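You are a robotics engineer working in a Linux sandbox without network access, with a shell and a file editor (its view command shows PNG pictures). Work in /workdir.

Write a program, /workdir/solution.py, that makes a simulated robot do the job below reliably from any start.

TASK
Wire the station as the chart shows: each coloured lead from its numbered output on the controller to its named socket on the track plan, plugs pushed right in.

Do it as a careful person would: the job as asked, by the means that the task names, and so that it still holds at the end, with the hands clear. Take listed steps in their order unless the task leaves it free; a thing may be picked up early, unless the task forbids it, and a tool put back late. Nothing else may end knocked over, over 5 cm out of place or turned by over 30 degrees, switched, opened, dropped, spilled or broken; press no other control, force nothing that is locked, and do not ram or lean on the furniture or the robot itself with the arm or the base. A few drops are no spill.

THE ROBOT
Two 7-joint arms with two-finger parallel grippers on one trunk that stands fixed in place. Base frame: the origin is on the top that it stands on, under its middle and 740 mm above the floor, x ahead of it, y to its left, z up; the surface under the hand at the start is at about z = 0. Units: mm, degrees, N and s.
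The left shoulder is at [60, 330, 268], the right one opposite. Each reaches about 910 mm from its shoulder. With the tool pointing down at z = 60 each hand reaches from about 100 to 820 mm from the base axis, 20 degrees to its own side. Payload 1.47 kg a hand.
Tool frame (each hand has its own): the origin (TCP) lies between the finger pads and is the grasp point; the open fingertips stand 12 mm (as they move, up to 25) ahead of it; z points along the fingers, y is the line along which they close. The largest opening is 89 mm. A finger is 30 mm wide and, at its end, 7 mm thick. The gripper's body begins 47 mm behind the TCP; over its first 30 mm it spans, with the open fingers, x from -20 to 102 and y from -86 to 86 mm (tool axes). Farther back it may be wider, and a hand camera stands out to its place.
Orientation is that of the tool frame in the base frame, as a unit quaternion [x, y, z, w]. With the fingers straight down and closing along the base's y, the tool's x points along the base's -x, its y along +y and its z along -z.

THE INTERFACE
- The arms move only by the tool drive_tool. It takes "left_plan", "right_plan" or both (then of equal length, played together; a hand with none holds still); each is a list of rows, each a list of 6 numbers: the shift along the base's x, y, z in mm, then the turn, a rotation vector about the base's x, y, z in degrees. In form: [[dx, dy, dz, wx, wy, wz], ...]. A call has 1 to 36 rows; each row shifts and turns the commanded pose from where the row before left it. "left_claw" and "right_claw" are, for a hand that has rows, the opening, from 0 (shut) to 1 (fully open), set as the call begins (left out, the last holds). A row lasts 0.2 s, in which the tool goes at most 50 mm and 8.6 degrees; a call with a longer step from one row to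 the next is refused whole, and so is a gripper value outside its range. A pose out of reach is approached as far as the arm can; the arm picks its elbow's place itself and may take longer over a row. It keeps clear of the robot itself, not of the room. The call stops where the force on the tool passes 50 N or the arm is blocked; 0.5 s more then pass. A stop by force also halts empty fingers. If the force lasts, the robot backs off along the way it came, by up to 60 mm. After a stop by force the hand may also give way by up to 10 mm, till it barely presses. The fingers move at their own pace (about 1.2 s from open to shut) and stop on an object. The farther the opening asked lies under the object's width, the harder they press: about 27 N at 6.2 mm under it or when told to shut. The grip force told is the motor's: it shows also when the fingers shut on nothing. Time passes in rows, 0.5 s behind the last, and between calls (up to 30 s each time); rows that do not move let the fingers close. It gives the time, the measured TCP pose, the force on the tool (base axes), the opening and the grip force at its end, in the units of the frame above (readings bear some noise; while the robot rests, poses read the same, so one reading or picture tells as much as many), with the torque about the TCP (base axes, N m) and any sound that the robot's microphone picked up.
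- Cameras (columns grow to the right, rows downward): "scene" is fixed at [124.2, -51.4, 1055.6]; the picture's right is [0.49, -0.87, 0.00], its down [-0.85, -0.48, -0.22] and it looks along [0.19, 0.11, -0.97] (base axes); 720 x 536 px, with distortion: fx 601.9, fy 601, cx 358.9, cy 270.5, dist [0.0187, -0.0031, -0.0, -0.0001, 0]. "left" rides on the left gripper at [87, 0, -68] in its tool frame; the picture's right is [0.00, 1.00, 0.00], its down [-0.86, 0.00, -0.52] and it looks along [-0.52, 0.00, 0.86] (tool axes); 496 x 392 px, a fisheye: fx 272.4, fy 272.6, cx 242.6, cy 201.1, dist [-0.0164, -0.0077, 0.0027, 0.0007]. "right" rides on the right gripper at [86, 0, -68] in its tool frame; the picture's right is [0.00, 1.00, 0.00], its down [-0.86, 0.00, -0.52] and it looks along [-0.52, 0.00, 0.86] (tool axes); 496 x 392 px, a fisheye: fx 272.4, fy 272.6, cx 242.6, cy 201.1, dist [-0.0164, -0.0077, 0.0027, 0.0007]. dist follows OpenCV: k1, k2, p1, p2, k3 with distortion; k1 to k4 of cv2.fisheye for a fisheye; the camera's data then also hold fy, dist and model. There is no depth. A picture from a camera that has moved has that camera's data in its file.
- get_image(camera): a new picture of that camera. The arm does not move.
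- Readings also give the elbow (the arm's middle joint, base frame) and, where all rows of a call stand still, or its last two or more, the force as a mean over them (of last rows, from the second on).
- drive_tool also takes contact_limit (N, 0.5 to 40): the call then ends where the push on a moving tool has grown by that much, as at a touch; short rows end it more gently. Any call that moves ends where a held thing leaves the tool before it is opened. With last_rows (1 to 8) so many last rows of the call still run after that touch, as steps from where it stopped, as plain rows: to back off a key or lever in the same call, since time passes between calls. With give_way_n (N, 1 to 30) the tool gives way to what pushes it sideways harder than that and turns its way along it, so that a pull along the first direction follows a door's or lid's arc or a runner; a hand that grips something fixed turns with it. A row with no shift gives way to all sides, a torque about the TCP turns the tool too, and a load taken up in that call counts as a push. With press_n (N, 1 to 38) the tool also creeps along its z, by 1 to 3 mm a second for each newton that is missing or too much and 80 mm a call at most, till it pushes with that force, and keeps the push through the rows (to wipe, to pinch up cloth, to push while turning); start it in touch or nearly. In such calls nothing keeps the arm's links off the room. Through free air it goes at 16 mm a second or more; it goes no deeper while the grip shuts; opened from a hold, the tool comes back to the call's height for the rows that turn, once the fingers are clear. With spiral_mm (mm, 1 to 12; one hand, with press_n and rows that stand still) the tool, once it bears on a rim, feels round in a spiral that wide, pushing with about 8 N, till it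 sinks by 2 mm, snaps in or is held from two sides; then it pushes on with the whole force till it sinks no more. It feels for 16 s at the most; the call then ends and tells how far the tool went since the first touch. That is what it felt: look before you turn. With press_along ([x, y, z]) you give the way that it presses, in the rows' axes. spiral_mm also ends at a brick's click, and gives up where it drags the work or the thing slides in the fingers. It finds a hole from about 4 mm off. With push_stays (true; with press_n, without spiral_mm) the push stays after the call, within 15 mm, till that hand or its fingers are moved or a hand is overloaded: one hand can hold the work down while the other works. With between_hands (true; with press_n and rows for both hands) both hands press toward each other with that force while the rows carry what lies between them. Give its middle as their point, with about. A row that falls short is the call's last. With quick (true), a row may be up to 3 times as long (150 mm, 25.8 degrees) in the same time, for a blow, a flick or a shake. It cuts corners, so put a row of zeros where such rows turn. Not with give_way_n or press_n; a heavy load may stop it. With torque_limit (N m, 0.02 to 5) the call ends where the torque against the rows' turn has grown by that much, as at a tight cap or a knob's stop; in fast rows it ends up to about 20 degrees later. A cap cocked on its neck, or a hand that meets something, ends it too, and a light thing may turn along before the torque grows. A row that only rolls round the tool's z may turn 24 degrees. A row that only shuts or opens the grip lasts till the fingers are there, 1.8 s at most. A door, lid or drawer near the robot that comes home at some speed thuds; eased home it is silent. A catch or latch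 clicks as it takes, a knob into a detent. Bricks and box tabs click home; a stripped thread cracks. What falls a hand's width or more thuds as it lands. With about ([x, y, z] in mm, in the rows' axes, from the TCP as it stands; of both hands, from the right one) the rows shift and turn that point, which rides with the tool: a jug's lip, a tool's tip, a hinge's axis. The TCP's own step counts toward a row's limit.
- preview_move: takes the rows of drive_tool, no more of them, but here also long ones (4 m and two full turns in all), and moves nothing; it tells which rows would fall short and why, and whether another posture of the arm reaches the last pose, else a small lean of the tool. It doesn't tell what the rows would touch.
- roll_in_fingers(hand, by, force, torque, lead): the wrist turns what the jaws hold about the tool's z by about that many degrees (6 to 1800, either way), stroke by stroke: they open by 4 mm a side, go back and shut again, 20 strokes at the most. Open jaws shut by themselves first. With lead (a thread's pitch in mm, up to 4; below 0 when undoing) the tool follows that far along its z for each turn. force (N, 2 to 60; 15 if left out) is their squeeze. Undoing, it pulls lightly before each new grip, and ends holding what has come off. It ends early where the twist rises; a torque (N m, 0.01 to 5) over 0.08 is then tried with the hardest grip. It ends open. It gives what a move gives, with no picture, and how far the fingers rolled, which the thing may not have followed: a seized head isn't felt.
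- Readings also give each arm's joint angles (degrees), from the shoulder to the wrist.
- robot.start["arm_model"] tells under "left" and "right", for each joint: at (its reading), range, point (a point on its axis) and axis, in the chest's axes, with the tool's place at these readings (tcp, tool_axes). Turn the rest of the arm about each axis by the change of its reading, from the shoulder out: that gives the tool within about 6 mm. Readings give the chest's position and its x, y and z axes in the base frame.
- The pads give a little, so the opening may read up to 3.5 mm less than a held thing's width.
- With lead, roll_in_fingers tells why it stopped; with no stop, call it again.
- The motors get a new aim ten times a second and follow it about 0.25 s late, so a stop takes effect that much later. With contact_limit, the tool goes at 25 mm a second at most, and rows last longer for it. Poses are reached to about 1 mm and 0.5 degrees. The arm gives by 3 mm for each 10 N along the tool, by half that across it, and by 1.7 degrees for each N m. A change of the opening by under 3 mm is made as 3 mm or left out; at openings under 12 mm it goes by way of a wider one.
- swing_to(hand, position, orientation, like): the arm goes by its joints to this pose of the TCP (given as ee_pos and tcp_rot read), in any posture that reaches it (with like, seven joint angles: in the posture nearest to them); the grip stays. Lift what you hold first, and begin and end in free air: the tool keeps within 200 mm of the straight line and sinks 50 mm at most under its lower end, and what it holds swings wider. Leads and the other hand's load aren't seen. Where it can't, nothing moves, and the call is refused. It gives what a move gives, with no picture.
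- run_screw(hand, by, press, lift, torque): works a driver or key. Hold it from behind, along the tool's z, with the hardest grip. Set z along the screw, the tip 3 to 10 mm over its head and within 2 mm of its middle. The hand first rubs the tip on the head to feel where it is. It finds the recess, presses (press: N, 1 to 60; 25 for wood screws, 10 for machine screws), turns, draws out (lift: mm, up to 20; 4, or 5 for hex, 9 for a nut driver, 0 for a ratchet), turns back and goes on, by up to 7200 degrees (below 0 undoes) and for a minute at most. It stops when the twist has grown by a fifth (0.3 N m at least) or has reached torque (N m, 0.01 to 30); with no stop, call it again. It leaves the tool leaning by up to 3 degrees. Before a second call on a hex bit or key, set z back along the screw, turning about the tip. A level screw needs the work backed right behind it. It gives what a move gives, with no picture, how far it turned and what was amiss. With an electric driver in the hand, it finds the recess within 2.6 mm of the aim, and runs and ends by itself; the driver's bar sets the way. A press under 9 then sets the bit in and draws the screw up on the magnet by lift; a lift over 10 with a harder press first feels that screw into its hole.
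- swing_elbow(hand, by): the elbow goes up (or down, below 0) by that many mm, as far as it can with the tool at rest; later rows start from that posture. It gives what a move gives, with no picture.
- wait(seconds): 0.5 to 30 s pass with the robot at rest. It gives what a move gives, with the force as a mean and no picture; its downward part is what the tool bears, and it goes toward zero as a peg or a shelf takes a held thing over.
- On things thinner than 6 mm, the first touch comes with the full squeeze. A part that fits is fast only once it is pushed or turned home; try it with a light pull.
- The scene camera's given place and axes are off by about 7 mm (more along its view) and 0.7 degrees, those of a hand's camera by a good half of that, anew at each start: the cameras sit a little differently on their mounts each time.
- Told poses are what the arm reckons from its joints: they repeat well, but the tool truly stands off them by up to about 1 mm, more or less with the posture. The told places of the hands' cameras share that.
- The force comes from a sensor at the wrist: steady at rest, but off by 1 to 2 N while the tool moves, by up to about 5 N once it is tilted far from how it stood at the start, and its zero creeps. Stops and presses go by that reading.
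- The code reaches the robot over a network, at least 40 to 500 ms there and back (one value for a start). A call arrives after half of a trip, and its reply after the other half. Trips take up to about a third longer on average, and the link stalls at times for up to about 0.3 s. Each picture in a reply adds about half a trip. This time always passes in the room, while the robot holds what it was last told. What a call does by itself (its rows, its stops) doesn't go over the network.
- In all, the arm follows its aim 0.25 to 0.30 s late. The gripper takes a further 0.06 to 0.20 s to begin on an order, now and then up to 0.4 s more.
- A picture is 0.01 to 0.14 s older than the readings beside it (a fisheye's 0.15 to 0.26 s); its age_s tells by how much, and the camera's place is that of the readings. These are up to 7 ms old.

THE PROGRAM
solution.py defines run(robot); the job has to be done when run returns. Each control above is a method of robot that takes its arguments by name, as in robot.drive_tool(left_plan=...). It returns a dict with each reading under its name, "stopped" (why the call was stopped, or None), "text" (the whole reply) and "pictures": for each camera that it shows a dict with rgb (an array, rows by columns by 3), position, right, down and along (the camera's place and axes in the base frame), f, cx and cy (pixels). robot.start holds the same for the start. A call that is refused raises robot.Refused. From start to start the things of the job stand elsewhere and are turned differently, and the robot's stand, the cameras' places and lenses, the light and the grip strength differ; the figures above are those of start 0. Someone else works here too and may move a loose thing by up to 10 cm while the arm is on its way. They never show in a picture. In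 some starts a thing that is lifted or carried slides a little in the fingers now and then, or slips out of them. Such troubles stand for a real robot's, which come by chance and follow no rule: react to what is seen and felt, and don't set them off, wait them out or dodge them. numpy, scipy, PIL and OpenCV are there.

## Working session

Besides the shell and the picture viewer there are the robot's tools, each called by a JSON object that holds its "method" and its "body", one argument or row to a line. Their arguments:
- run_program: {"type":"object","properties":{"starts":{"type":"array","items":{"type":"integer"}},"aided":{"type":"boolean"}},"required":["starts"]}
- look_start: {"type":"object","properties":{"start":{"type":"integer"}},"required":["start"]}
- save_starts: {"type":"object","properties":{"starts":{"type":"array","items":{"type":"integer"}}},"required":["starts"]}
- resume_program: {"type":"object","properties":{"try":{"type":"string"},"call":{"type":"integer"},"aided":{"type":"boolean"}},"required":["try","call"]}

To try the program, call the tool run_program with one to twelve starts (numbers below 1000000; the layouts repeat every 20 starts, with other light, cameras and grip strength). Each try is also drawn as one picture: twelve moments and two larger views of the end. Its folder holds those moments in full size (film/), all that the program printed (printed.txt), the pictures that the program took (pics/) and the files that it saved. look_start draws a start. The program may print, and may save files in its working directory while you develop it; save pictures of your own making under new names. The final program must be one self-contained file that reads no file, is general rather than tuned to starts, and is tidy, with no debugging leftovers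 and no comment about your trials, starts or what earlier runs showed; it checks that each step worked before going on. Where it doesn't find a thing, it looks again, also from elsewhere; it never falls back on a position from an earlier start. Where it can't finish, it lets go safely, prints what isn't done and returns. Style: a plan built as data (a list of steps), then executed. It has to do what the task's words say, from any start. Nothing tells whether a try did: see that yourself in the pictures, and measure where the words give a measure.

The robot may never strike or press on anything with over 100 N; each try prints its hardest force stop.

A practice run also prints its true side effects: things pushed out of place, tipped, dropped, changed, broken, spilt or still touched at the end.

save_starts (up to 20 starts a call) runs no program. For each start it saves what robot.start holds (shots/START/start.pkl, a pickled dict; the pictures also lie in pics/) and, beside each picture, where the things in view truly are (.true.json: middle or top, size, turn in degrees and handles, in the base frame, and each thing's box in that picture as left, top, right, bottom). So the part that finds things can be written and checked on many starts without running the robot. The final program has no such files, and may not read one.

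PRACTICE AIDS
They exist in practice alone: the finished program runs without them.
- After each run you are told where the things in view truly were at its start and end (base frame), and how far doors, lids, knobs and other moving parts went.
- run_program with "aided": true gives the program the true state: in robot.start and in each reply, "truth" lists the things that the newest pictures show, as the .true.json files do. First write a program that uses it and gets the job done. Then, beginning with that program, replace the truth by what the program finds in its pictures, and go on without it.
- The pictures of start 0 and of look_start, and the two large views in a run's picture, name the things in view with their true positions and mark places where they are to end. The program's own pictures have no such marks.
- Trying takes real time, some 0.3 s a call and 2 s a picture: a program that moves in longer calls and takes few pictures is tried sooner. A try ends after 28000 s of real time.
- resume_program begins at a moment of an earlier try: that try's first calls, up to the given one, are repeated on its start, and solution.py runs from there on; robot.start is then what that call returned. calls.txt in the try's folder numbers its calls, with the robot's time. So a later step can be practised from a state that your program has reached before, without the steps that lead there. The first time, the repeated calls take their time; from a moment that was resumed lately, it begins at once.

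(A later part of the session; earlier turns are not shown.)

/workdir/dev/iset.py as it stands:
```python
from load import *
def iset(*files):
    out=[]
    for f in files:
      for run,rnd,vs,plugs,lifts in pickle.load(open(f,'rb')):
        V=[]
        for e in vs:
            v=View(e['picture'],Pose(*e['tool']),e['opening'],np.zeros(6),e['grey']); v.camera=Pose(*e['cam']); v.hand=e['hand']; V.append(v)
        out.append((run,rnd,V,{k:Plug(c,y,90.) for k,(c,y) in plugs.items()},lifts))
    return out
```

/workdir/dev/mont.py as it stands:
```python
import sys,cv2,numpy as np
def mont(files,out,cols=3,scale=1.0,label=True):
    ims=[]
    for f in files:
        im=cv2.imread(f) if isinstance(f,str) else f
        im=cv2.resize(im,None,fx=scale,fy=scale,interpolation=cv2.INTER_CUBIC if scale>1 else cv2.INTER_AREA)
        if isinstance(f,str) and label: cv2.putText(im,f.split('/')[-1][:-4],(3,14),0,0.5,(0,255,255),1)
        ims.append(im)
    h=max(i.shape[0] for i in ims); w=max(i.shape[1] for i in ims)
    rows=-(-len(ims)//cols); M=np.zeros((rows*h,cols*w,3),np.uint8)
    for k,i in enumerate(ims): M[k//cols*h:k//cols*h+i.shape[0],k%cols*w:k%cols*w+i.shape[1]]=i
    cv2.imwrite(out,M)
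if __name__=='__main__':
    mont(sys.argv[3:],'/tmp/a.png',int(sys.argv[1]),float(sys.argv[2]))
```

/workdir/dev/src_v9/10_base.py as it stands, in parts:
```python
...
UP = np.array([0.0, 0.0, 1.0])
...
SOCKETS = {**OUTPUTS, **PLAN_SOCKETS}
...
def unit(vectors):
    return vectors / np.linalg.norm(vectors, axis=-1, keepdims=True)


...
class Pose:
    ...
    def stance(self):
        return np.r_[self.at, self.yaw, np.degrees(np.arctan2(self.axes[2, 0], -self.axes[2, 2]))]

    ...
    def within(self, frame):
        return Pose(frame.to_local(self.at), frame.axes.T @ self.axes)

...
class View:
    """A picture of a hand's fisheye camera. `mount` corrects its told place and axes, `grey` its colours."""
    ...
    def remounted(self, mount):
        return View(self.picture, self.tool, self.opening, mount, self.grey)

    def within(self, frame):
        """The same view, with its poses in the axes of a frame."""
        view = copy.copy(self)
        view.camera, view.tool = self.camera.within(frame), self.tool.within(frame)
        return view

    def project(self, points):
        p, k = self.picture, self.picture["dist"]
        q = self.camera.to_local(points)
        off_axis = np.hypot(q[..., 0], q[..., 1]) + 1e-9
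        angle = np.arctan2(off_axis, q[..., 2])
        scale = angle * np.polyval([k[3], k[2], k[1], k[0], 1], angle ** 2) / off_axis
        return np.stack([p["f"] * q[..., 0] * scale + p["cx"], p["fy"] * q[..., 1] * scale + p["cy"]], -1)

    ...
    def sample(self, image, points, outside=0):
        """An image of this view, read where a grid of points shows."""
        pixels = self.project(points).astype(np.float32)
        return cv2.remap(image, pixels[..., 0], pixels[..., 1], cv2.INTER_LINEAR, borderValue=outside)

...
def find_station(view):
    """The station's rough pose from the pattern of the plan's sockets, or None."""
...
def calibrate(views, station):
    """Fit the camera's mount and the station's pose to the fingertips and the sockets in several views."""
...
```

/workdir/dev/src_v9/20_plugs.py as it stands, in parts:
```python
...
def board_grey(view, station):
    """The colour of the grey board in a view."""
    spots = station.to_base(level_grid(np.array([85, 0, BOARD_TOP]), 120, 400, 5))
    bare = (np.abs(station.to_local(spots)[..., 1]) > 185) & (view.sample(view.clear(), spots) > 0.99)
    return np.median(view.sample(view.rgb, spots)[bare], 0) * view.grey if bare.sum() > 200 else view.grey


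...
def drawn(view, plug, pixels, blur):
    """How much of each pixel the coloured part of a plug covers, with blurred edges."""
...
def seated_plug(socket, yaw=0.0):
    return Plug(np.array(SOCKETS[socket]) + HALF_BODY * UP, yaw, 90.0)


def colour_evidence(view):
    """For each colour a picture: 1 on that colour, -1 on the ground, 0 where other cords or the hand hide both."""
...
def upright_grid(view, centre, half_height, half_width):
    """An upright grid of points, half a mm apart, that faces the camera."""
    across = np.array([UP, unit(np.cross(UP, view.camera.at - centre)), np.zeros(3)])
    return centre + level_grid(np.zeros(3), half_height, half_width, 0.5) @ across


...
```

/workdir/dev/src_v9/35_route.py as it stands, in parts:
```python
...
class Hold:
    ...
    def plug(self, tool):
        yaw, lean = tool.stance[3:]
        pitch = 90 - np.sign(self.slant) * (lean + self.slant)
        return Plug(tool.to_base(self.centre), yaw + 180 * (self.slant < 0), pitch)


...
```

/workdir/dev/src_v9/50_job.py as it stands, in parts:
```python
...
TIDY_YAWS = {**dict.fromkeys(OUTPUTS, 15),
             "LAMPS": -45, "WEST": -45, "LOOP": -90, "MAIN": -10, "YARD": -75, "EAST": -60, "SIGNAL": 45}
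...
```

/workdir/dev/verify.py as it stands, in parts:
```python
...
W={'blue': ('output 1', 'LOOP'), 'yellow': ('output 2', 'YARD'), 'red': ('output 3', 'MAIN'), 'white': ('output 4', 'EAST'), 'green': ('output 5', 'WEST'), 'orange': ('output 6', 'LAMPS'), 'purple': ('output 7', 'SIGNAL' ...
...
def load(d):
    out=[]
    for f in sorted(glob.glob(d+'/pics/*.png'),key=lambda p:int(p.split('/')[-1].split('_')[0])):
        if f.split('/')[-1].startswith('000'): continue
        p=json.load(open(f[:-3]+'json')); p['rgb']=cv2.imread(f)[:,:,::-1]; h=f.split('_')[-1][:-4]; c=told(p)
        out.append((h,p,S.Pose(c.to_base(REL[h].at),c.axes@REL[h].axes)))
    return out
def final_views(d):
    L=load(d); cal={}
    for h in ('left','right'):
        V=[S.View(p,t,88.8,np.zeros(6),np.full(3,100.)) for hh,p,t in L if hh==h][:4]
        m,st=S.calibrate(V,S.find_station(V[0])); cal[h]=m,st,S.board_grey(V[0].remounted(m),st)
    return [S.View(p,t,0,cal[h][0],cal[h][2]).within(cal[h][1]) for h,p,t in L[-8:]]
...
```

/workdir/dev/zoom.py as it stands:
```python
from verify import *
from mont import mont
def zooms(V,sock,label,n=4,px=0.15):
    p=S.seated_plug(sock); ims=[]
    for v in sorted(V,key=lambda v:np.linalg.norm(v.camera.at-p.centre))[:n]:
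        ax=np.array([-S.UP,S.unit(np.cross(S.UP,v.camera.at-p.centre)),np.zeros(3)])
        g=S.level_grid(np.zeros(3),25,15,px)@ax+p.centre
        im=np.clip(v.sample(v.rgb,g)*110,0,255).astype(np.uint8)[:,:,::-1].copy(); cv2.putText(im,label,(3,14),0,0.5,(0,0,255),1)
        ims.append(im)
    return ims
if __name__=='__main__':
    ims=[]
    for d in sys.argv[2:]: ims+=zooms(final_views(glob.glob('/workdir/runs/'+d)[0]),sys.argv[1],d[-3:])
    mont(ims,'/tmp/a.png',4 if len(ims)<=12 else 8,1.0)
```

```bash
cd /workdir/dev; python3 zoom.py SIGNAL 040_start194 040_start195; cat ../runs/040_start194/printed.txt; wc -l ../runs/040_start194/calls.txt; tail -5 ../runs/040_start194/calls.txt | cut -c1-300; ls ../runs/040_start194 ../runs/040_start194/pics | tail -40
```

```text
Could not plug the green lead into output 5: the fingers met something over the plug
Could not plug the green lead into output 5: the fingers met something over the plug
The station is wired.
688 ../runs/040_start194/calls.txt
684 1382.2 s swing_to
685 1383.3 s wait
686 1383.5 s get_image
687 1385.8 s swing_to
688 1388.1 s swing_to
625_left.json
625_left.png
628_left.json
628_left.png
636_left.json
636_left.png
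644_left.json
644_left.png
662_left.json
662_left.png
667_left.json
667_left.png
671_left.json
671_left.png
676_left.json
676_left.png
683_right.json
683_right.png
687_right.json
687_right.png
690_right.json
690_right.png
695_right.json
695_right.png
719_left.json
719_left.png
724_left.json
724_left.png
728_left.json
728_left.png
733_left.json
733_left.png
740_right.json
740_right.png
745_right.json
745_right.png
748_right.json
748_right.png
753_right.json
753_right.png
```

View /tmp/a.png

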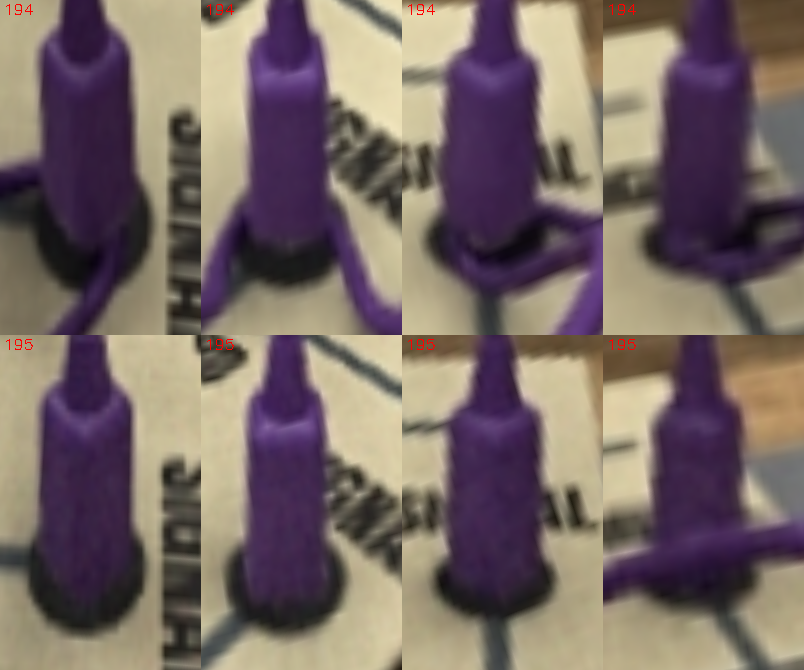

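```bash
cd /workdir/dev; cat mkset.py; echo -----; cat dbg.py; echo ----; cat sm.py; echo; ls ../runs | cut -d_ -f1 | sort | uniq -c | tr '\n' ' '; ls ../runs/039_start164; ls ../runs/040_start194
```

```text
# python3 mkset.py 'RUNS*' out.pkl : inspection views and plugs
from load import *
out=[]
for d in sorted(glob.glob(f'/workdir/runs/{sys.argv[1]}')):
    run=d.split('/')[-1]; V=views(run); looks=[]; yaws={}; rnd=0; lifts={}
    for l in open(d+'/trace.txt').read().split('\n'):
        if l.startswith('== '): key=tuple(l[3:].split(' ',1))
        if l.startswith('  carry'): yaw=float(l.split()[2])
        if 'push 2' in l and 'SNAP' in l and key[0]!='press': yaws[key]=yaw
        if l.startswith('INJECT lift'): lifts[key]=float(l.split()[2])
        if 'look #' in l: looks.append(int(l.split('#')[1]))
        if l.startswith('  seated?'):
            h=eval(l[10:],{'inf':99}); vs=[V[i].within(V[i].station) for i in looks[-8:]]
            out.append((run,rnd,[dict(picture=v.picture,cam=(v.camera.at,v.camera.axes),tool=(v.tool.at,v.tool.axes),opening=v.opening,grey=v.grey,hand=v.hand) for v in vs],{k:(seated_plug(k[1]).centre,y-V[-1].station.yaw) for k,y in yaws.items() if k[1] in h},lifts if rnd==0 else {})); rnd+=1
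pickle.dump(out,open(sys.argv[2],'wb'))
-----
# ---- development logging
import pickle, time as _time, traceback
LOG = []
_log = open('log.pkl', 'wb')
LIMIT = 3200
_trace = open('trace.txt', 'w')
def note(*a):
    print(*a, file=_trace); _trace.flush()
_drive, _look, _swing, _read = Arm.drive, Arm.look, Arm.swing, Arm.read
_N = [0, 0.0]
def _fmt(v): return ' '.join('%.1f' % x for x in v)
def _r(self, reply):
    _read(self, reply); _N[1] = reply['t']; self.text = reply['text']; self.force = np.array(reply[f'{self.hand}_contact_force'], float)
    if _N[1] > LIMIT: raise RuntimeError('practice time limit')
def _d(self, rows, opening=None, **o):
    want = self.aim
    for r in rows: want = want.stepped(r)
    s = _drive(self, rows, opening, **o); _N[0] += -(-len(rows) // 36)
    e = want.step_to(self.pose)
    note('   .%d t%.0f %s n=%d %s at %s err %s/%.1f F %s op %.1f J %s %s' % (_N[0], _N[1], self.hand[0], len(rows), {k: v for k, v in o.items() if k != 'press_along'} or '', _fmt(self.pose.at), _fmt(e[:3]), np.linalg.norm(e[3:]), _fmt(self.force), self.opening, self.joints.round().astype(int).tolist(), (s or '')[:90]))
    if 'heard' in self.text.lower() and 'snap' not in self.text or 'fell short' in (s or '') or 'left the' in (s or ''): note('      text:', ' '.join(l for l in self.text.split('\n') if not l.startswith(('left_', 'right_', 'chest', 't:')))[:500])
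    return s
def _l(self):
    v = _look(self); _N[0] += 2
    LOG.append(0); pickle.dump(dict(hand=self.hand, picture=v.picture, at=v.tool.at, axes=v.tool.axes, opening=v.opening, mount=self.mount.copy(), grey=self.grey.copy(), joints=self.joints, station=(self.station.at, self.station.axes)), _log); _log.flush()
    note('   .%d %s look #%d' % (_N[0], self.hand[0], len(LOG) - 1))
    return v
def _s(self, joints):
    try: _swing(self, joints); _N[0] += 1
    except Trouble as t:
        note('SWING', t, joints.round().astype(int).tolist(), self.stopped); raise
    note('   .%d t%.0f %s swing at %s J %s off %.1f %s' % (_N[0], _N[1], self.hand[0], _fmt(self.pose.at), self.joints.round().astype(int).tolist(), np.abs(joints - self.joints).max(), self.stopped or ''))
Arm.drive, Arm.look, Arm.swing, Arm.read = _d, _l, _s, _r
_run = run
def run(robot):
    try: _run(robot)
    except Exception as e:
        note(traceback.format_exc()); print('EXC', repr(e)[:200])
    finally:
        print('cpu %.0f t %.0f calls %d' % (_time.process_time(), _N[1], _N[0]))
----
# one line per run: troubles per step
import sys,glob,re
for f in sorted(glob.glob(f'/workdir/runs/{sys.argv[1]}/trace.txt')):
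    s=''; 
    for l in open(f):
        l=l.rstrip()
        if l.startswith('=='): w=l.split(); s+=' '+('P' if w[1]=='press' else w[1][:2])+w[-1][:3]
        elif l.startswith('TROUBLE') and '(holding)' not in l:
            k=[c for t,c in (('no longer','M'),('met something','F'),('did not close','C'),('lost or held','L'),('not go in','N'),('no way to carry','W'),('no hand can','H'),('no loose','S'),('stopped on','B'),('no free way','P'),('viewpoint','V'),('refuses','R')) if t in l]
            s+='!'+(k[0] if k else '['+l[8:50]+']')
        elif l.startswith('INJECT'): s+='<'+l.split()[1]+'>'
        elif l.startswith('  hop') and '(0, 0)' not in l: s+='+'
    print(f.split('/')[-2][9:],s)

      1 002       1 003       1 004       8 005       1 006       1 007       1 008       1 009       1 010       3 011       1 012       1 013       1 014       1 015      12 016       8 017      12 018       1 019       1 020       1 021       1 022       1 023       1 024       1 025       1 026      12 027       1 028       1 029       1 030       1 031      12 032       1 033       1 034      12 035       1 036       1 037       1 038      12 039      12 040 calls.txt
film
film.png
log.pkl
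pics
printed.txt
solution.py
trace.txt
calls.txt
film
film.png
pics
printed.txt
solution.py
```

```bash
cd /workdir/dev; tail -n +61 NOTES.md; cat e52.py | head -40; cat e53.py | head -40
```

```text
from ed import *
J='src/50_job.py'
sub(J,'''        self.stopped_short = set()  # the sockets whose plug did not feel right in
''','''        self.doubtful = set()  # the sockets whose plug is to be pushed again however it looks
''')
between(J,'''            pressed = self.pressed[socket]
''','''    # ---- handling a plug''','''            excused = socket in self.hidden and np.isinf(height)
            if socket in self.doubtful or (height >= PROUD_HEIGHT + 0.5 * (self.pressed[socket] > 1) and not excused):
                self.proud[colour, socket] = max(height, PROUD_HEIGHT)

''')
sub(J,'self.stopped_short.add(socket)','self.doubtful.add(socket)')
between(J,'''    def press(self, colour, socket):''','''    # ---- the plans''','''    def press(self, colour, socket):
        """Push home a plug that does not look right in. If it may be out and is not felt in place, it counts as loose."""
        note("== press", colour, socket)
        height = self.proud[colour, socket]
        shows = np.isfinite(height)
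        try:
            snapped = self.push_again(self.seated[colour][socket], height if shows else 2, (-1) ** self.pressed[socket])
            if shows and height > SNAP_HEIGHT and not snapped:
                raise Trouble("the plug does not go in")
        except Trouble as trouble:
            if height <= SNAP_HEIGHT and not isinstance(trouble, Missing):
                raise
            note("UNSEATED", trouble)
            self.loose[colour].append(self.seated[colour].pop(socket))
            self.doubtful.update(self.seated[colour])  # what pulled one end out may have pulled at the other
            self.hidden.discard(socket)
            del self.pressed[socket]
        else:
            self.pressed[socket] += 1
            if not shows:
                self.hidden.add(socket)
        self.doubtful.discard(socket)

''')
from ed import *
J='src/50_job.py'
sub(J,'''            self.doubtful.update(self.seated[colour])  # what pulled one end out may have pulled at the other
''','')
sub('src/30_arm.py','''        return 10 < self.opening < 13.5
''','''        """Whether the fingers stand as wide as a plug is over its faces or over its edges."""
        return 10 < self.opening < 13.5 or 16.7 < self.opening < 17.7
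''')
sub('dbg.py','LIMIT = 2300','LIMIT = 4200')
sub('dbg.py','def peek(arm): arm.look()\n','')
```

```bash
cd /workdir/dev; for b in 027 032 035 039; do python3 mkset.py "$b*" set$b.pkl & if [ $b = 032 ]; then wait; fi; done; wait; ls -la set*.pkl
cat > t65.py <<'E'
from iset import *
import verify as VF
def parts(view, evidence, plug, cut):
    grid = upright_grid(view, plug.centre, 25, 12)
    shape = np.float32(drawn(view, plug, view.project(grid).reshape(-1, 2), 0.1).reshape(grid.shape[:2]))
    outline = shape - cv2.GaussianBlur(shape, (0, 0), 4)
    seen = view.sample(evidence, upright_grid(view, plug.centre + 4 * UP, 35, 16))
    top = outline * (grid[..., 2] > plug.centre[2] + cut); n=np.abs(outline).sum()
    return cv2.matchTemplate(seen, outline, cv2.TM_CCORR)/n, cv2.matchTemplate(seen, np.float32(top), cv2.TM_CCORR)/n
def allfits(views, plugs):
    out=[]
    for view in views:
        ev = colour_evidence(view)
        out.append({key: parts(view, ev[key[0]], plug, 3) for key, plug in plugs.items()
                 if np.linalg.norm(view.camera.at - plug.centre) < 330 and unit(view.camera.at - plug.centre)[2] < 0.8})
    return out
if __name__=='__main__':
    R=[]
    for run,rnd,V,P,l in iset('set18.pkl','set027.pkl','set032.pkl','set035.pkl','set039.pkl'):
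        R.append((run,rnd,allfits(V,P)))
    for d in sorted(glob.glob('/workdir/runs/040*')):
        V=VF.final_views(d); P={(c,s):seated_plug(s,TIDY_YAWS[s]) for c in VF.W for s in VF.W[c]}
        R.append((d.split('/')[-1],9,allfits(V,P)))
    pickle.dump(R,open('fits65.pkl','wb')); print(len(R))
E
time python3 t65.py
```

```text
-rw-r--r-- 1 agent agent  74805919 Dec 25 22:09 set027.pkl
-rw-r--r-- 1 agent agent  65455890 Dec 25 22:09 set032.pkl
-rw-r--r-- 1 agent agent  84156574 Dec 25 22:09 set035.pkl
-rw-r--r-- 1 agent agent  65455890 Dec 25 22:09 set039.pkl
-rw-r--r-- 1 agent agent  88832806 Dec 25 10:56 set17.pkl
-rw-r--r-- 1 agent agent  84156565 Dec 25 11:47 set18.pkl
-rw-r--r-- 1 agent agent 140247853 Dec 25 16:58 set52.pkl
92
real	3m43.975s
user	3m42.243s
sys	0m2.171s
```

```bash
cd /workdir/dev; cat > t66.py <<'E'
import pickle,numpy as np,collections
R=pickle.load(open('fits65.pkl','rb'))
H=np.arange(-2,9.1,0.5)
def est(F):
    a=collections.defaultdict(list); b=collections.defaultdict(list)
    for found in F:
        if not found: continue
        c0=sum(f[0] for f in found.values())[4:23,2:-2]; r,c=np.unravel_index(c0.argmax(),c0.shape)
        c1=sum(f[1] for f in found.values())[4:23,2:-2]; r1,k1=np.unravel_index(c1.argmax(),c1.shape)
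        for k,(w,t) in found.items():
            a[k].append(w[r:r+23,c:c+5].max(1)); b[k].append(t[r1:r1+23,k1:k1+5].max(1))
    return {k:(H[sum(a[k]).argmax()],H[sum(b[k]).argmax()],[H[x.argmax()] for x in b[k]]) for k in a}
A=[]
for run,rnd,F in R:
    for k,(w,t,per) in est(F).items(): A.append((run,rnd,k,w,t,per))
print(len(A))
print('whole',sorted(collections.Counter(x[3] for x in A).items()))
print('top',sorted(collections.Counter(x[4] for x in A).items()))
for x in A:
    if x[3]>=1.5 or x[4]>=1.5: print(x[0],x[1],x[2],x[3],x[4],[float(v) for v in x[5]])
E
python3 t66.py | sed 's/np.float64//g'
```

```text
1277
whole [((-2.0), 35), ((-1.5), 53), ((-1.0), 159), ((-0.5), 170), ((0.0), 295), ((0.5), 363), ((1.0), 171), ((1.5), 22), ((2.0), 5), ((3.0), 3), ((3.5), 1)]
top [((-2.0), 100), ((-1.5), 77), ((-1.0), 110), ((-0.5), 165), ((0.0), 225), ((0.5), 200), ((1.0), 192), ((1.5), 94), ((2.0), 61), ((2.5), 21), ((3.0), 7), ((3.5), 6), ((4.0), 1), ((4.5), 3), ((5.0), 4), ((6.5), 1), ((9.0), 10)]
018_start60 0 ('orange', 'LAMPS') 1.0 2.0 [1.0, 3.0, 2.5, -1.0]
018_start60 0 ('white', 'output 4') 1.0 2.0 [9.0, 3.5, 2.0, -2.0, 8.0, 2.0, 4.0]
018_start60 0 ('yellow', 'YARD') -1.0 1.5 [0.5, 4.0, 3.0, -2.0]
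018_start61 0 ('red', 'output 3') 0.0 1.5 [1.0, 1.5, 1.0, 1.0, -2.0, 2.0, 3.0]
018_start61 0 ('blue', 'LOOP') 0.0 4.5 [3.0, -0.5, 9.0, 2.0, 5.5, 9.0, -2.0, 5.5]
018_start61 0 ('white', 'output 4') 1.0 2.0 [-2.0, -2.0, 3.0, 2.0, 7.0, 2.5, 2.0]
018_start61 0 ('green', 'output 5') 0.5 1.5 [2.0, 2.0, 1.5, -0.5, -1.0, 3.0, 1.5]
018_start61 0 ('white', 'EAST') 0.5 9.0 [9.0, 4.0, 9.0, 9.0, -2.0, 4.0]
018_start64 0 ('white', 'output 4') 0.5 2.0 [9.0, 1.5, 2.5, 7.5, 1.0, 2.0]
018_start64 0 ('white', 'EAST') 0.5 3.0 [-2.0, 9.0, 5.0, -2.0, 1.5, 2.0]
018_start65 0 ('blue', 'LOOP') 0.0 2.0 [1.5, -2.0, -0.5, -1.5, 6.0, 9.0, 3.5, 1.5]
018_start65 0 ('white', 'output 4') 1.0 1.5 [0.0, 3.0, 1.5, 9.0, 1.5, 2.5]
018_start65 0 ('white', 'EAST') 0.5 1.5 [9.0, 5.5, -2.0, -2.0, 1.5]
018_start66 0 ('red', 'output 3') 0.5 1.5 [2.0, 2.5, 1.0, 1.5, -2.0, 1.0, 0.5]
018_start66 0 ('white', 'output 4') 1.0 1.5 [-2.0, 9.0, 1.0, 1.5, 8.0, 1.5, 1.5]
018_start66 0 ('yellow', 'YARD') -1.0 1.5 [0.5, 2.0, 1.5, -2.0]
018_start66 1 ('white', 'output 4') 0.5 1.5 [9.0, 1.5, 2.0, 7.5, 1.0, 1.5]
018_start66 2 ('red', 'output 3') 0.5 1.5 [2.5, 2.5, 1.0, 1.0, -2.0, 1.5, 0.5]
018_start66 2 ('white', 'output 4') 1.0 1.5 [-2.0, 9.0, 1.0, 2.5, 7.5, 1.5, 4.0]
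018_start66 3 ('red', 'output 3') 0.5 1.5 [1.5, 2.0, 1.5, 1.0, -2.0, 1.5, 0.5]
018_start66 3 ('white', 'output 4') 1.0 2.0 [-2.0, 9.0, 1.5, 2.0, 8.5, 2.0, 4.0]
018_start66 3 ('orange', 'output 6') 1.5 -2.0 [-2.0, -1.5, -2.0, -1.0, 2.0]
018_start66 3 ('yellow', 'YARD') -1.0 2.0 [0.0, 2.5, 1.0, 9.0]
018_start68 0 ('red', 'output 3') 0.0 1.5 [1.5, 2.5, 3.5, 1.5, 0.5, 1.0, 0.5]
018_start68 0 ('white', 'output 4') 0.5 2.0 [9.0, 2.0, 3.5, 1.0, 5.5, 1.5, 4.5]
018_start68 0 ('white', 'EAST') 1.0 9.0 [9.0, 8.5, 9.0, -2.0, 1.0, 7.0]
018_start69 0 ('white', 'output 4') 1.0 1.5 [2.5, 3.0, 2.0, 8.5, 0.5, 3.5]
018_start70 0 ('orange', 'output 6') 2.0 0.5 [-0.5, 0.5, -0.5, 0.5, 0.5]
018_start72 0 ('red', 'output 3') 0.0 1.5 [2.5, 0.0, 1.0, 0.0, -2.0, 2.0, 0.5]
018_start72 0 ('white', 'output 4') 1.5 2.0 [1.0, 5.5, 2.5, -0.5, 1.5, 2.0]
018_start72 0 ('white', 'EAST') 1.0 9.0 [-2.0, 9.0, -1.5, 0.0, -0.5]
018_start72 1 ('white', 'output 4') 1.5 1.5 [0.0, 5.0, 1.5, 0.0, 1.0, 2.0]
018_start72 1 ('white', 'EAST') 0.5 9.0 [9.0, 9.0, 9.0, 9.0, 0.0]
018_start75 0 ('white', 'output 4') 1.0 1.5 [-2.0, 9.0, 1.0, 1.0, 7.0, 1.5, 4.5]
018_start75 0 ('white', 'EAST') 0.5 1.5 [1.0, 9.0, 9.0, -2.0, 2.5, 5.5]
018_start76 0 ('blue', 'LOOP') 0.5 3.5 [0.0, -1.5, -2.0, 2.0, 5.0, 9.0, -1.0, 4.5]
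018_start78 0 ('white', 'output 4') 1.0 2.5 [9.0, 1.5, 2.0, 9.0, 2.0, 4.0]
018_start78 0 ('white', 'EAST') 1.0 2.5 [3.0, 9.0, 8.5, 0.5, 9.0, 3.0]
018_start78 0 ('orange', 'output 6') 3.0 0.5 [-1.0, -0.5, -2.0, 2.5, 0.5, 6.0]
018_start78 1 ('white', 'output 4') 1.0 3.0 [9.0, 2.5, 4.0, 9.0, 1.5, 3.5]
018_start78 1 ('white', 'EAST') 1.0 2.0 [4.0, 9.0, 9.0, 0.0, 2.0, 1.0]
018_start78 1 ('orange', 'output 6') 3.0 2.0 [1.5, 1.5, -2.0, 2.5, -1.5, 1.5]
027_start80 0 ('white', 'output 4') 0.5 1.5 [9.0, 2.0, 1.5, -2.0, 1.0, 3.5]
027_start82 0 ('red', 'output 3') 0.5 1.5 [1.5, 0.5, 1.5, 0.5, -2.0, 1.5, 2.5]
027_start82 0 ('orange', 'LAMPS') 0.5 1.5 [0.0, 2.5, 2.0, -1.5]
027_start82 0 ('white', 'output 4') 1.0 2.0 [4.0, 2.5, 1.5, 9.0, 2.0, 4.0]
027_start82 0 ('yellow', 'YARD') -0.5 2.5 [2.0, 4.0, 4.0, 1.0]
027_start83 0 ('white', 'output 4') 0.5 1.5 [8.5, 1.0, 1.5, 2.0, 1.0, 2.0]
027_start83 0 ('white', 'EAST') 0.5 9.0 [3.5, 9.0, 0.5, 0.0, 1.0]
027_start83 0 ('purple', 'SIGNAL') 1.5 0.5 [5.5, 0.5, 1.0, -1.5]
027_start86 0 ('blue', 'LOOP') 1.5 -2.0 [-2.0, -1.0, 1.5, 5.0, 1.0, 9.0, -2.0, 7.0]
027_start86 0 ('white', 'output 4') 0.5 2.5 [9.0, 3.0, 2.5, 1.5, 9.0, 1.5, 5.0]
027_start86 0 ('white', 'EAST') 0.5 1.5 [9.0, 9.0, -2.0, 1.5, 1.5]
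027_start87 0 ('white', 'output 4') 2.0 2.0 [8.5, 0.5, 2.0, 5.0, 4.0, 4.0]
027_start87 0 ('yellow', 'YARD') 0.0 2.0 [1.5, 3.5, 2.5]
027_start87 1 ('yellow', 'YARD') -0.5 1.5 [1.0, 5.0, 9.0]
027_start87 2 ('green', 'output 5') 0.0 1.5 [9.0, 0.0, 2.0, 2.5, 2.5, 0.0, 1.5]
027_start87 2 ('yellow', 'YARD') -0.5 2.5 [1.5, 5.0, 9.0]
027_start87 3 ('yellow', 'YARD') -0.5 2.0 [1.0, 4.5, 9.0]
027_start87 4 ('yellow', 'YARD') -0.5 2.0 [1.5, 4.5, 9.0]
027_start90 0 ('purple', 'SIGNAL') 1.5 0.0 [6.5, -0.5, 0.0, -2.0]
027_start90 0 ('yellow', 'YARD') -0.5 1.5 [2.0, 3.5, -2.0, -2.0]
027_start91 0 ('white', 'EAST') 0.5 2.5 [-2.0, 1.0, -2.0, 2.5, 2.5]
027_start93 0 ('white', 'output 4') 1.0 2.0 [6.0, 3.5, 1.0, 1.5, 2.0, 6.0]
027_start94 0 ('white', 'output 4') 0.5 1.5 [0.5, 6.0, 1.0, 6.5, 1.0, 4.5]
027_start94 0 ('white', 'EAST') 0.5 6.5 [9.0, 9.0, -2.0, 0.5, 0.0]
027_start94 0 ('yellow', 'YARD') -0.5 2.0 [1.5, 3.5, 2.5, 2.0]
027_start97 0 ('blue', 'LOOP') 1.0 1.5 [-2.0, -2.0, -2.0, 7.5, 3.0, 9.0, -2.0, 9.0]
027_start97 0 ('white', 'output 4') 1.0 2.0 [4.0, 2.5, 2.0, -2.0, 1.0, 4.0]
027_start98 0 ('white', 'output 4') 1.0 2.0 [-2.0, -2.0, 2.0, 2.0, 0.5, 1.5, 6.0]
027_start98 0 ('orange', 'LAMPS') 0.0 1.5 [0.5, 2.5, 1.0, 0.5]
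027_start98 0 ('white', 'EAST') 1.0 5.0 [6.5, 1.5, 9.0, 9.0, 3.0, -2.0]
027_start99 0 ('white', 'output 4') 1.0 1.5 [-1.5, 3.0, 2.0, -1.5, 9.0, 1.5, 1.5]
032_start101 0 ('white', 'output 4') 1.0 1.5 [-2.0, 8.5, 1.0, 1.0, 9.0, 2.0, 3.5]
032_start101 0 ('white', 'EAST') 0.5 1.5 [1.5, 9.0, 6.0, -2.0, 1.0, 1.0]
032_start101 0 ('yellow', 'YARD') -1.0 1.5 [1.5, 2.5, 4.5, -2.0]
032_start104 0 ('white', 'output 4') 1.0 2.0 [8.0, 2.5, 2.0, 5.0, 1.0, 2.5]
032_start104 0 ('white', 'EAST') 1.0 4.0 [3.0, 9.0, 9.0, -2.0, 1.5, 6.5]
032_start105 0 ('blue', 'LOOP') 0.5 1.5 [0.5, 3.0, 2.5, -1.5, 1.0, -2.0, 2.0, 2.5]
032_start107 0 ('blue', 'LOOP') 0.5 2.0 [0.5, -2.0, 4.5, 9.0, -1.0, 9.0, 3.0, 8.0]
032_start107 0 ('orange', 'LAMPS') 1.0 4.5 [-0.5, 4.5, 4.0, 9.0]
032_start108 0 ('white', 'output 4') 1.0 1.5 [1.5, 1.0, 1.5, 6.5, 1.0, 2.0]
032_start108 0 ('white', 'EAST') 1.0 1.5 [7.0, -2.0, 9.0, -2.0, 0.0, 1.0]
032_start108 0 ('yellow', 'YARD') -1.0 2.0 [2.0, 3.0, 1.5, -0.5]
032_start109 0 ('white', 'EAST') 0.5 4.5 [7.5, -2.0, 4.0, -2.0, 1.0, 5.0]
032_start112 0 ('yellow', 'YARD') -0.5 1.5 [1.0, 3.5, 7.0, 0.5]
032_start114 0 ('white', 'output 4') 0.5 1.5 [7.5, 1.5, 1.5, -2.0, 9.0, 1.5, 9.0]
032_start114 0 ('white', 'EAST') 0.0 2.0 [-1.0, 9.0, 9.0, 1.0, 2.0, 2.5]
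032_start114 1 ('white', 'output 4') 1.0 1.5 [6.5, 2.0, 1.5, -2.0, 9.0, 1.5, 7.0]
032_start114 1 ('white', 'EAST') 0.0 2.0 [-2.0, 9.0, 9.0, -0.5, 2.5, 2.0]
032_start115 0 ('white', 'output 4') 1.0 1.5 [6.0, 1.0, 1.0, -2.0, 6.0, 1.5, 2.5]
032_start115 0 ('orange', 'output 6') 1.5 -1.0 [-2.0, -1.0, 0.5, -2.0, 0.0]
032_start116 0 ('blue', 'LOOP') 1.0 5.0 [2.0, -2.0, 4.5, 2.0, 7.5, 7.0, -2.0, 4.0]
032_start116 0 ('white', 'output 4') 1.0 2.0 [9.0, 1.5, 1.5, 6.5, 2.5, 4.5]
032_start116 0 ('white', 'EAST') 0.5 1.5 [1.0, 8.0, 7.5, -2.0, 2.5, 7.5]
032_start123 0 ('green', 'output 5') 3.5 3.0 [7.5, -1.0, -0.5, 0.5, 8.0, 9.0, 2.0]
032_start123 1 ('white', 'output 4') 0.5 1.5 [5.5, 1.0, 1.5, 0.5, 1.5, 3.0]
032_start123 1 ('white', 'EAST') 0.0 9.0 [8.5, 9.0, 9.0, -2.0, 7.0, 0.0]
032_start137 0 ('red', 'output 3') -0.5 1.5 [0.5, 1.0, 5.0, -0.5, 9.0, 2.5, 7.0]
032_start137 0 ('green', 'output 5') 0.5 1.5 [-2.0, 2.0, 1.0, -2.0, 1.5, 4.0, 2.0]
032_start137 0 ('white', 'output 4') 0.5 1.5 [5.5, 1.5, 0.5, 1.0, 2.5, 5.0]
032_start137 0 ('white', 'EAST') 1.0 2.5 [2.5, 1.5, -2.0, 2.5, 9.0]
035_start140 0 ('white', 'output 4') 0.5 1.5 [9.0, 2.0, 0.5, 9.0, 2.0, 3.5]
035_start140 0 ('white', 'EAST') 1.0 2.0 [6.5, 7.5, 6.0, -0.5, 2.5, 1.5]
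035_start140 0 ('purple', 'SIGNAL') 2.0 0.5 [6.5, 0.5, 0.5, -1.5]
035_start140 0 ('yellow', 'YARD') 0.0 2.0 [1.5, 3.0, 2.5, -0.5]
035_start140 1 ('white', 'output 4') 0.5 1.5 [8.5, 2.0, 1.0, 9.0, 1.5, 3.0]
035_start140 1 ('white', 'EAST') 1.0 2.0 [6.0, -1.0, 6.5, -1.5, 2.5, 1.5]
035_start140 1 ('purple', 'SIGNAL') 1.5 0.5 [6.0, 0.5, 0.5, -1.0]
035_start140 1 ('yellow', 'YARD') 0.0 2.0 [1.5, 4.0, 3.5, 1.0]
035_start142 0 ('orange', 'LAMPS') 1.0 2.0 [1.0, 1.5, 5.0, -2.0]
035_start142 0 ('white', 'EAST') 1.0 1.5 [6.0, -2.0, 0.5, -2.0, 2.0, 1.0]
035_start142 0 ('purple', 'SIGNAL') 1.5 0.0 [5.0, -0.5, 1.0, -2.0]
035_start142 1 ('white', 'output 4') 1.0 1.5 [4.5, 1.0, 1.5, 7.0, 1.5, 4.5]
035_start142 1 ('orange', 'output 6') 1.5 -1.5 [-2.0, -2.0, -0.5, -0.5, 0.0]
035_start143 0 ('white', 'EAST') 0.0 1.5 [1.5, 4.5, 9.0, -2.0, -0.5, 1.5]
035_start146 0 ('blue', 'LOOP') 1.0 2.5 [-0.5, -0.5, 4.0, 6.0, 3.5, 4.0, -2.0, 2.0]
035_start146 0 ('white', 'output 4') 0.5 2.0 [9.0, 1.5, 1.5, 9.0, 1.0, 3.5]
035_start146 0 ('yellow', 'YARD') -0.5 1.5 [0.5, 9.0, 7.5, 3.5]
035_start147 0 ('blue', 'LOOP') 1.0 3.5 [-2.0, -2.0, 9.0, 4.0, -0.5, 1.5, 1.0, 8.5]
035_start147 0 ('orange', 'LAMPS') 0.0 1.5 [-0.5, 5.5, 4.0, -1.0]
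035_start147 0 ('green', 'output 5') 1.0 2.0 [9.0, 2.0, 2.5, -2.0, 2.0, 2.5, 2.5]
035_start147 0 ('white', 'output 4') 0.5 2.0 [4.0, 1.0, 4.5, 2.0, 0.5, 4.5]
035_start147 0 ('white', 'EAST') 0.5 9.0 [7.0, 9.0, 9.0, 1.5, 9.0]
035_start147 0 ('yellow', 'YARD') -0.5 2.5 [2.0, -1.0, 9.0, 3.0]
035_start147 1 ('green', 'WEST') 1.0 2.5 [-2.0, 2.5, 1.0, 0.5, 2.5, 5.0]
035_start147 1 ('blue', 'LOOP') 1.0 3.5 [-2.0, 9.0, 9.0, 7.0, 1.5, 2.0, 0.5, 4.0]
035_start147 1 ('orange', 'LAMPS') 0.0 5.0 [-0.5, 5.0, 5.0, 9.0]
035_start147 1 ('white', 'EAST') 1.0 3.0 [9.0, 8.0, -2.0, 2.0, 3.0]
035_start147 1 ('purple', 'SIGNAL') 1.5 1.0 [4.5, 1.0, 1.0, -2.0]
035_start147 1 ('yellow', 'YARD') 0.5 2.0 [1.5, 5.0, 8.0, 0.0]
035_start147 2 ('blue', 'LOOP') 1.0 3.0 [-2.0, 9.0, 7.5, 3.5, 1.0, 1.0, 0.5, 9.0]
035_start147 2 ('orange', 'LAMPS') -0.5 1.5 [1.0, 5.0, 0.0, 9.0]
035_start147 2 ('white', 'output 4') 1.0 1.5 [2.5, 0.5, 1.5, 0.5, 1.5, 4.0]
035_start147 2 ('orange', 'output 6') 1.5 2.5 [3.5, 0.5, 1.5, 1.0, 3.5, 1.0]
035_start147 2 ('white', 'EAST') 0.5 2.5 [9.0, 9.0, -2.0, 3.0, 9.0]
035_start147 2 ('purple', 'SIGNAL') 1.5 0.5 [4.5, 0.5, 2.5, -1.5]
035_start147 3 ('red', 'output 3') 0.5 1.5 [1.5, 0.5, 1.0, 2.0, -0.5, 1.5, 1.0]
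035_start147 3 ('blue', 'LOOP') 1.5 2.0 [-2.0, 3.5, 8.0, 8.5, -2.0, 0.0, 1.5, 3.5]
035_start147 3 ('orange', 'LAMPS') 0.0 2.0 [0.5, 6.0, 0.0, 9.0]
035_start147 3 ('white', 'output 4') 1.0 1.5 [3.5, 0.5, 2.5, 0.0, 1.5, 4.0]
035_start147 3 ('orange', 'output 6') 1.5 2.5 [3.0, 2.0, 2.0, 1.0, 6.0, 2.0]
035_start147 3 ('white', 'EAST') 0.5 2.5 [9.0, 9.0, -1.5, 2.0, 2.5]
035_start147 3 ('purple', 'SIGNAL') 1.5 0.5 [5.0, 0.0, 2.5, -2.0]
035_start147 3 ('yellow', 'YARD') 0.5 1.5 [1.0, 3.0, -1.5, 7.0]
035_start147 4 ('green', 'WEST') 1.5 0.5 [2.5, -2.0, 0.0, 1.0, -1.0, -0.5]
035_start147 4 ('blue', 'LOOP') 1.5 2.0 [-2.0, 6.5, 7.5, 4.5, -2.0, -0.5, 1.5, 3.5]
035_start147 4 ('orange', 'LAMPS') 0.0 2.5 [1.5, 5.0, -1.0, 9.0]
035_start147 4 ('orange', 'output 6') 2.0 2.0 [3.0, 1.0, 1.0, 1.5, 6.0, 1.5]
035_start147 4 ('white', 'EAST') 1.0 3.0 [9.0, 7.5, -2.0, 2.5, 3.5]
035_start147 4 ('purple', 'SIGNAL') 2.0 1.5 [4.0, 0.5, 2.0, -2.0]
035_start150 0 ('white', 'EAST') 0.5 1.5 [9.0, 1.5, -2.0, 1.5, 2.0]
035_start151 0 ('yellow', 'YARD') -0.5 3.5 [2.5, 5.0, 4.0, 3.0]
035_start153 0 ('blue', 'LOOP') 0.5 1.5 [-2.0, 9.0, 3.5, 2.0, 1.5, -2.0, 0.5, 2.5]
035_start153 0 ('white', 'output 4') 1.0 2.0 [7.0, 4.5, 2.0, -0.5, 1.5, 3.0]
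035_start154 0 ('blue', 'LOOP') 1.0 5.0 [-2.0, 5.0, 9.0, 9.0, 1.0, 7.0, -2.0, 9.0]
035_start154 0 ('orange', 'LAMPS') 0.5 1.5 [1.0, 1.5, 3.0, -2.0]
035_start154 0 ('white', 'output 4') 1.0 1.5 [9.0, 2.0, 1.5, 7.0, 1.0, -2.0]
035_start154 0 ('white', 'EAST') 1.0 1.5 [2.0, 5.0, 9.0, 2.0, 3.0, 1.0]
035_start154 0 ('yellow', 'YARD') -0.5 2.5 [-2.0, 4.0, 1.0, 3.5]
035_start158 0 ('blue', 'LOOP') 0.5 1.5 [0.0, 7.0, 2.0, 4.0, -2.0, -2.0, -2.0, 2.0]
035_start158 0 ('orange', 'LAMPS') 0.5 1.5 [0.0, 2.5, 3.5, -0.5]
035_start158 0 ('white', 'output 4') 1.0 1.5 [9.0, 2.0, 1.5, 9.0, 1.0, 1.5]
035_start159 0 ('white', 'output 4') 1.5 1.5 [-2.0, 9.0, -1.5, 1.5, -2.0, 7.0, 2.5, 8.5]
035_start159 0 ('white', 'EAST') 0.5 1.5 [4.0, -2.0, 7.0, -2.0, 2.0, 1.5]
035_start159 0 ('yellow', 'YARD') -0.5 2.0 [1.5, 2.0, 2.0, 2.5]
035_start163 0 ('white', 'EAST') 0.5 2.5 [-2.0, 3.0, -2.0, 1.5, 2.5]
039_start164 0 ('white', 'output 4') 1.0 1.5 [3.5, 2.0, 1.5, 7.0, 0.5, 3.5]
039_start164 0 ('orange', 'output 6') 1.5 -0.5 [-1.5, 0.0, -0.5, 1.0, -1.5, 0.0]
039_start165 0 ('white', 'output 4') 1.0 1.5 [6.5, 4.0, 1.5, -2.0, 0.5, 2.0]
039_start165 0 ('yellow', 'YARD') -0.5 1.5 [1.5, 0.5, 5.5]
039_start166 0 ('blue', 'LOOP') 0.0 2.0 [0.0, -2.0, -0.5, 3.0, 1.5, 9.0, 3.0, 5.0]
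039_start166 0 ('white', 'output 4') 0.5 1.5 [3.0, 1.5, 1.0, 6.5, 1.5, 3.0]
039_start166 0 ('white', 'EAST') 0.0 1.5 [5.5, 9.0, 9.0, -2.0, 3.0, 1.0]
039_start167 0 ('red', 'output 3') 0.0 1.5 [1.5, 1.5, 2.0, 1.5, 2.5, 1.0, 2.0]
039_start167 0 ('orange', 'LAMPS') 1.0 1.5 [0.5, 6.5, 4.5, 7.5]
039_start167 0 ('white', 'output 4') 0.5 2.0 [5.0, 1.5, 1.5, -2.0, -2.0, 9.0, 6.0]
039_start167 0 ('white', 'EAST') 0.5 9.0 [9.0, 9.0, 6.5, 9.0, 1.0, 6.5]
039_start167 0 ('yellow', 'YARD') -0.5 2.5 [1.5, 4.5, 9.0, -2.0]
039_start168 0 ('white', 'output 4') 1.0 2.0 [9.0, 1.5, 2.0, -2.0, 8.0, 2.0, 1.5]
039_start168 0 ('white', 'EAST') 1.0 2.0 [8.0, 6.5, 6.0, 2.0, 2.5]
039_start169 0 ('orange', 'LAMPS') 0.5 2.5 [-1.0, 2.0, 4.0, -2.0]
039_start169 0 ('white', 'EAST') 0.5 2.0 [9.0, -2.0, 9.0, -2.0, 2.0, 1.5]
039_start169 0 ('purple', 'SIGNAL') 0.5 2.0 [3.5, 0.5, 0.0, 2.0]
039_start172 0 ('blue', 'LOOP') 0.5 2.0 [-2.0, 8.0, 2.5, 5.0, 2.5, 1.0, 6.5, 9.0]
039_start172 0 ('yellow', 'YARD') 0.0 1.5 [1.0, 7.0, 1.0, 9.0]
039_start176 0 ('yellow', 'YARD') -0.5 1.5 [1.0, 1.5, 1.0, 9.0]
039_start177 0 ('orange', 'LAMPS') 0.0 2.0 [1.0, 3.0, 3.0]
039_start177 0 ('white', 'EAST') 0.5 9.0 [9.0, 9.0, -2.0, 2.5, 0.0]
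039_start183 0 ('white', 'EAST') 0.5 2.0 [9.0, -2.0, 3.0, -2.0, 2.5, 3.0]
039_start183 0 ('yellow', 'YARD') -0.5 1.5 [1.0, 1.0, 3.0, 2.5]
039_start187 0 ('white', 'output 4') 1.0 1.5 [7.5, 1.5, 2.0, -2.0, -2.0, 1.0, 2.0]
039_start187 0 ('white', 'EAST') 0.5 2.0 [3.0, -2.0, 9.0, 9.0, 3.0, 0.0]
039_start187 1 ('white', 'output 4') 1.0 2.0 [7.5, 1.5, 2.5, -2.0, -2.0, 2.0, 3.0]
039_start187 1 ('white', 'EAST') 0.5 2.5 [2.5, -2.0, 9.0, 9.0, 3.0, 0.5]
039_start207 0 ('red', 'output 3') 0.0 1.5 [2.0, -2.0, 1.0, 2.5, 1.5, 1.5]
039_start207 0 ('blue', 'LOOP') 0.5 1.5 [-2.0, -2.0, 6.0, 3.0, -2.0, -2.0, 9.0]
039_start207 0 ('white', 'output 4') 1.0 2.0 [0.0, 2.0, 1.5, -2.0, 2.0, 2.5]
039_start207 0 ('white', 'EAST') 0.0 1.5 [3.0, 9.0, 1.0, -2.0, 4.5, 1.5]
039_start207 1 ('white', 'output 4') 0.5 1.5 [-2.0, 1.0, 1.5, -2.0, 1.0, 3.0]
039_start207 1 ('white', 'EAST') 0.0 9.0 [1.0, 9.0, 9.0, 9.0, 6.0, 0.5]
039_start207 1 ('yellow', 'YARD') -1.0 2.5 [1.0, 3.5, 9.0]
040_start181 9 ('white', 'output 4') 0.5 1.5 [-2.0, 8.5, 2.5, 2.0, 8.5, 1.0, 4.5]
040_start181 9 ('green', 'WEST') 1.5 -2.0 [1.0, -2.0, -2.0, 1.0, 2.0, 5.0]
040_start181 9 ('orange', 'LAMPS') 1.0 2.0 [0.5, 4.0, 2.5, 0.5]
040_start181 9 ('white', 'EAST') 0.5 2.0 [1.5, 9.0, 5.5, -2.0, 1.0, 3.0]
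040_start182 9 ('white', 'output 4') 1.0 1.5 [8.5, 1.0, 1.5, -2.0, 4.0, 1.5, 1.5]
040_start190 9 ('white', 'output 4') 1.0 2.0 [9.0, 1.5, 2.0, 9.0, 1.5, 2.0]
040_start191 9 ('blue', 'LOOP') 0.5 2.0 [-2.0, 6.0, 3.5, 3.0, 3.0, 0.0, -2.0, -0.5]
040_start191 9 ('white', 'output 4') 0.5 2.0 [7.5, 2.5, 2.5, 9.0, 1.0, 0.5]
040_start191 9 ('white', 'EAST') 0.5 3.5 [-2.0, 9.0, 9.0, 3.5, 5.0]
040_start193 9 ('white', 'output 4') 0.5 2.0 [-2.0, 5.0, 1.5, 2.0, 2.0, 7.0, 1.5, 6.5]
040_start194 9 ('orange', 'LAMPS') 1.0 3.0 [1.5, 5.0, 2.5, 9.0]
040_start194 9 ('yellow', 'YARD') -1.0 2.0 [1.0, 3.0, 0.5, 2.0]
040_start195 9 ('white', 'output 4') 0.5 1.5 [6.0, 2.0, 1.5, -2.0, 5.0, 1.0, 2.5]
040_start195 9 ('yellow', 'YARD') -1.0 2.0 [0.5, 2.5, 6.5, 4.0]
040_start197 9 ('blue', 'LOOP') 0.0 1.5 [0.0, -2.0, 0.0, 4.5, 1.0, 0.5, -2.0, 9.0]
040_start197 9 ('orange', 'LAMPS') 3.0 1.5 [2.0, 1.0, 9.0, 8.5]
040_start197 9 ('white', 'output 4') 1.5 1.0 [9.0, 1.0, 1.5, -2.0, 1.0, 3.5]
040_start197 9 ('green', 'output 5') 0.5 1.5 [-0.5, 1.5, 2.0, -2.0, 3.5, 3.0, 0.5]
040_start198 9 ('white', 'output 4') 1.0 1.5 [-2.0, 9.0, 2.0, 2.0, -2.0, 7.5, 1.5, 1.0]
040_start198 9 ('orange', 'LAMPS') 0.5 1.5 [0.0, 2.0, 3.0, -1.5]
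040_start198 9 ('white', 'EAST') 0.5 3.5 [1.5, 7.0, 4.0, -2.0, 1.5, 6.0]
040_start198 9 ('yellow', 'YARD') -0.5 1.5 [0.5, 2.0, 4.5, 2.5]
040_start203 9 ('red', 'output 3') 0.5 1.5 [1.5, -1.5, 1.5, 4.5, 0.0, 3.0, 2.0]
040_start203 9 ('white', 'output 4') 0.5 1.5 [-2.0, 1.5, 1.0, 7.5, 2.0, 4.0]
```

```bash
cd /workdir/dev; cat > t67.py <<'E'
from zoom import *
d='/workdir/runs/040_start194'
L=load(d); cal={}
for h in ('left','right'):
    V=[S.View(p,t,88.8,np.zeros(6),np.full(3,100.)) for hh,p,t in L if hh==h][:4]
    m,st=S.calibrate(V,S.find_station(V[0])); cal[h]=m,st,S.board_grey(V[0].remounted(m),st)
pickle.dump({h:(m,(st.at,st.yaw),g) for h,(m,st,g) in cal.items()},open('cal194.pkl','wb'))
A=[S.View(p,t,0,cal[h][0],cal[h][2]).within(cal[h][1]) for h,p,t in L]
N=[f.split('/')[-1] for f in sorted(glob.glob(d+'/pics/*.png'),key=lambda p:int(p.split('/')[-1].split('_')[0])) if not f.split('/')[-1].startswith('000')]
sig=np.array(S.SOCKETS['SIGNAL'])
for i,(v,n) in enumerate(zip(A,N)):
    if np.linalg.norm(v.tool.at-sig)<130: print(i,n,(v.tool.at-sig).round(0),v.tool.stance[3:].round(0))
print(len(A),N[-17:])
ims=zooms(A[-16:-8],'SIGNAL','before')+zooms(A[-8:],'SIGNAL','after')
mont(ims,'/tmp/a.png',4,1.0)
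E
python3 t67.py; grep -n "" ../runs/040_start194/calls.txt | sed -n '1,3p;625,660p' | cut -c1-150
```

```text
7 039_right.png [-35.  15. 106.] [15. 35.]
11 058_right.png [-66.  13. 104.] [ 0. 15.]
15 096_right.png [-67. -21. 104.] [-0. 15.]
54 414_right.png [-10.  13. 119.] [-45. -25.]
105 ['644_left.png', '662_left.png', '667_left.png', '671_left.png', '676_left.png', '683_right.png', '687_right.png', '690_right.png', '695_right.png', '719_left.png', '724_left.png', '728_left.png', '733_left.png', '740_right.png', '745_right.png', '748_right.png', '753_right.png']
1:1 2.2 s swing_to
2:2 3.7 s swing_to
3:3 4.9 s wait
625:625 1282.3 s get_image
626:626 1284.2 s swing_to
627:627 1285.9 s swing_to
628:628 1287.6 s swing_to
629:629 1288.8 s wait
630:630 1289.0 s get_image
631:631 1292.5 s swing_to
632:632 1294.9 s swing_to
633:633 1296.8 s swing_to
634:634 1299.2 s swing_to
635:635 1300.8 s drive_tool
636:636 1304.9 s drive_tool
637:637 1307.1 s drive_tool
638:638 1309.3 s drive_tool
639:639 1310.2 s drive_tool
640:640 1312.4 s drive_tool
641:641 1313.5 s drive_tool
642:642 1314.4 s drive_tool
643:643 1315.9 s drive_tool
644:644 1319.1 s drive_tool
645:645 1320.2 s drive_tool
646:646 1322.5 s drive_tool
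647:647 1324.9 s drive_tool
648:648 1331.0 s drive_tool
649:649 1332.3 s drive_tool
650:650 1334.6 s swing_to
651:651 1336.8 s swing_to
652:652 1338.0 s wait
653:653 1338.2 s get_image
654:654 1339.9 s swing_to
655:655 1341.6 s swing_to
656:656 1343.2 s swing_to
657:657 1344.4 s wait
658:658 1344.5 s get_image
659:659 1346.2 s swing_to
660:660 1347.9 s swing_to
```

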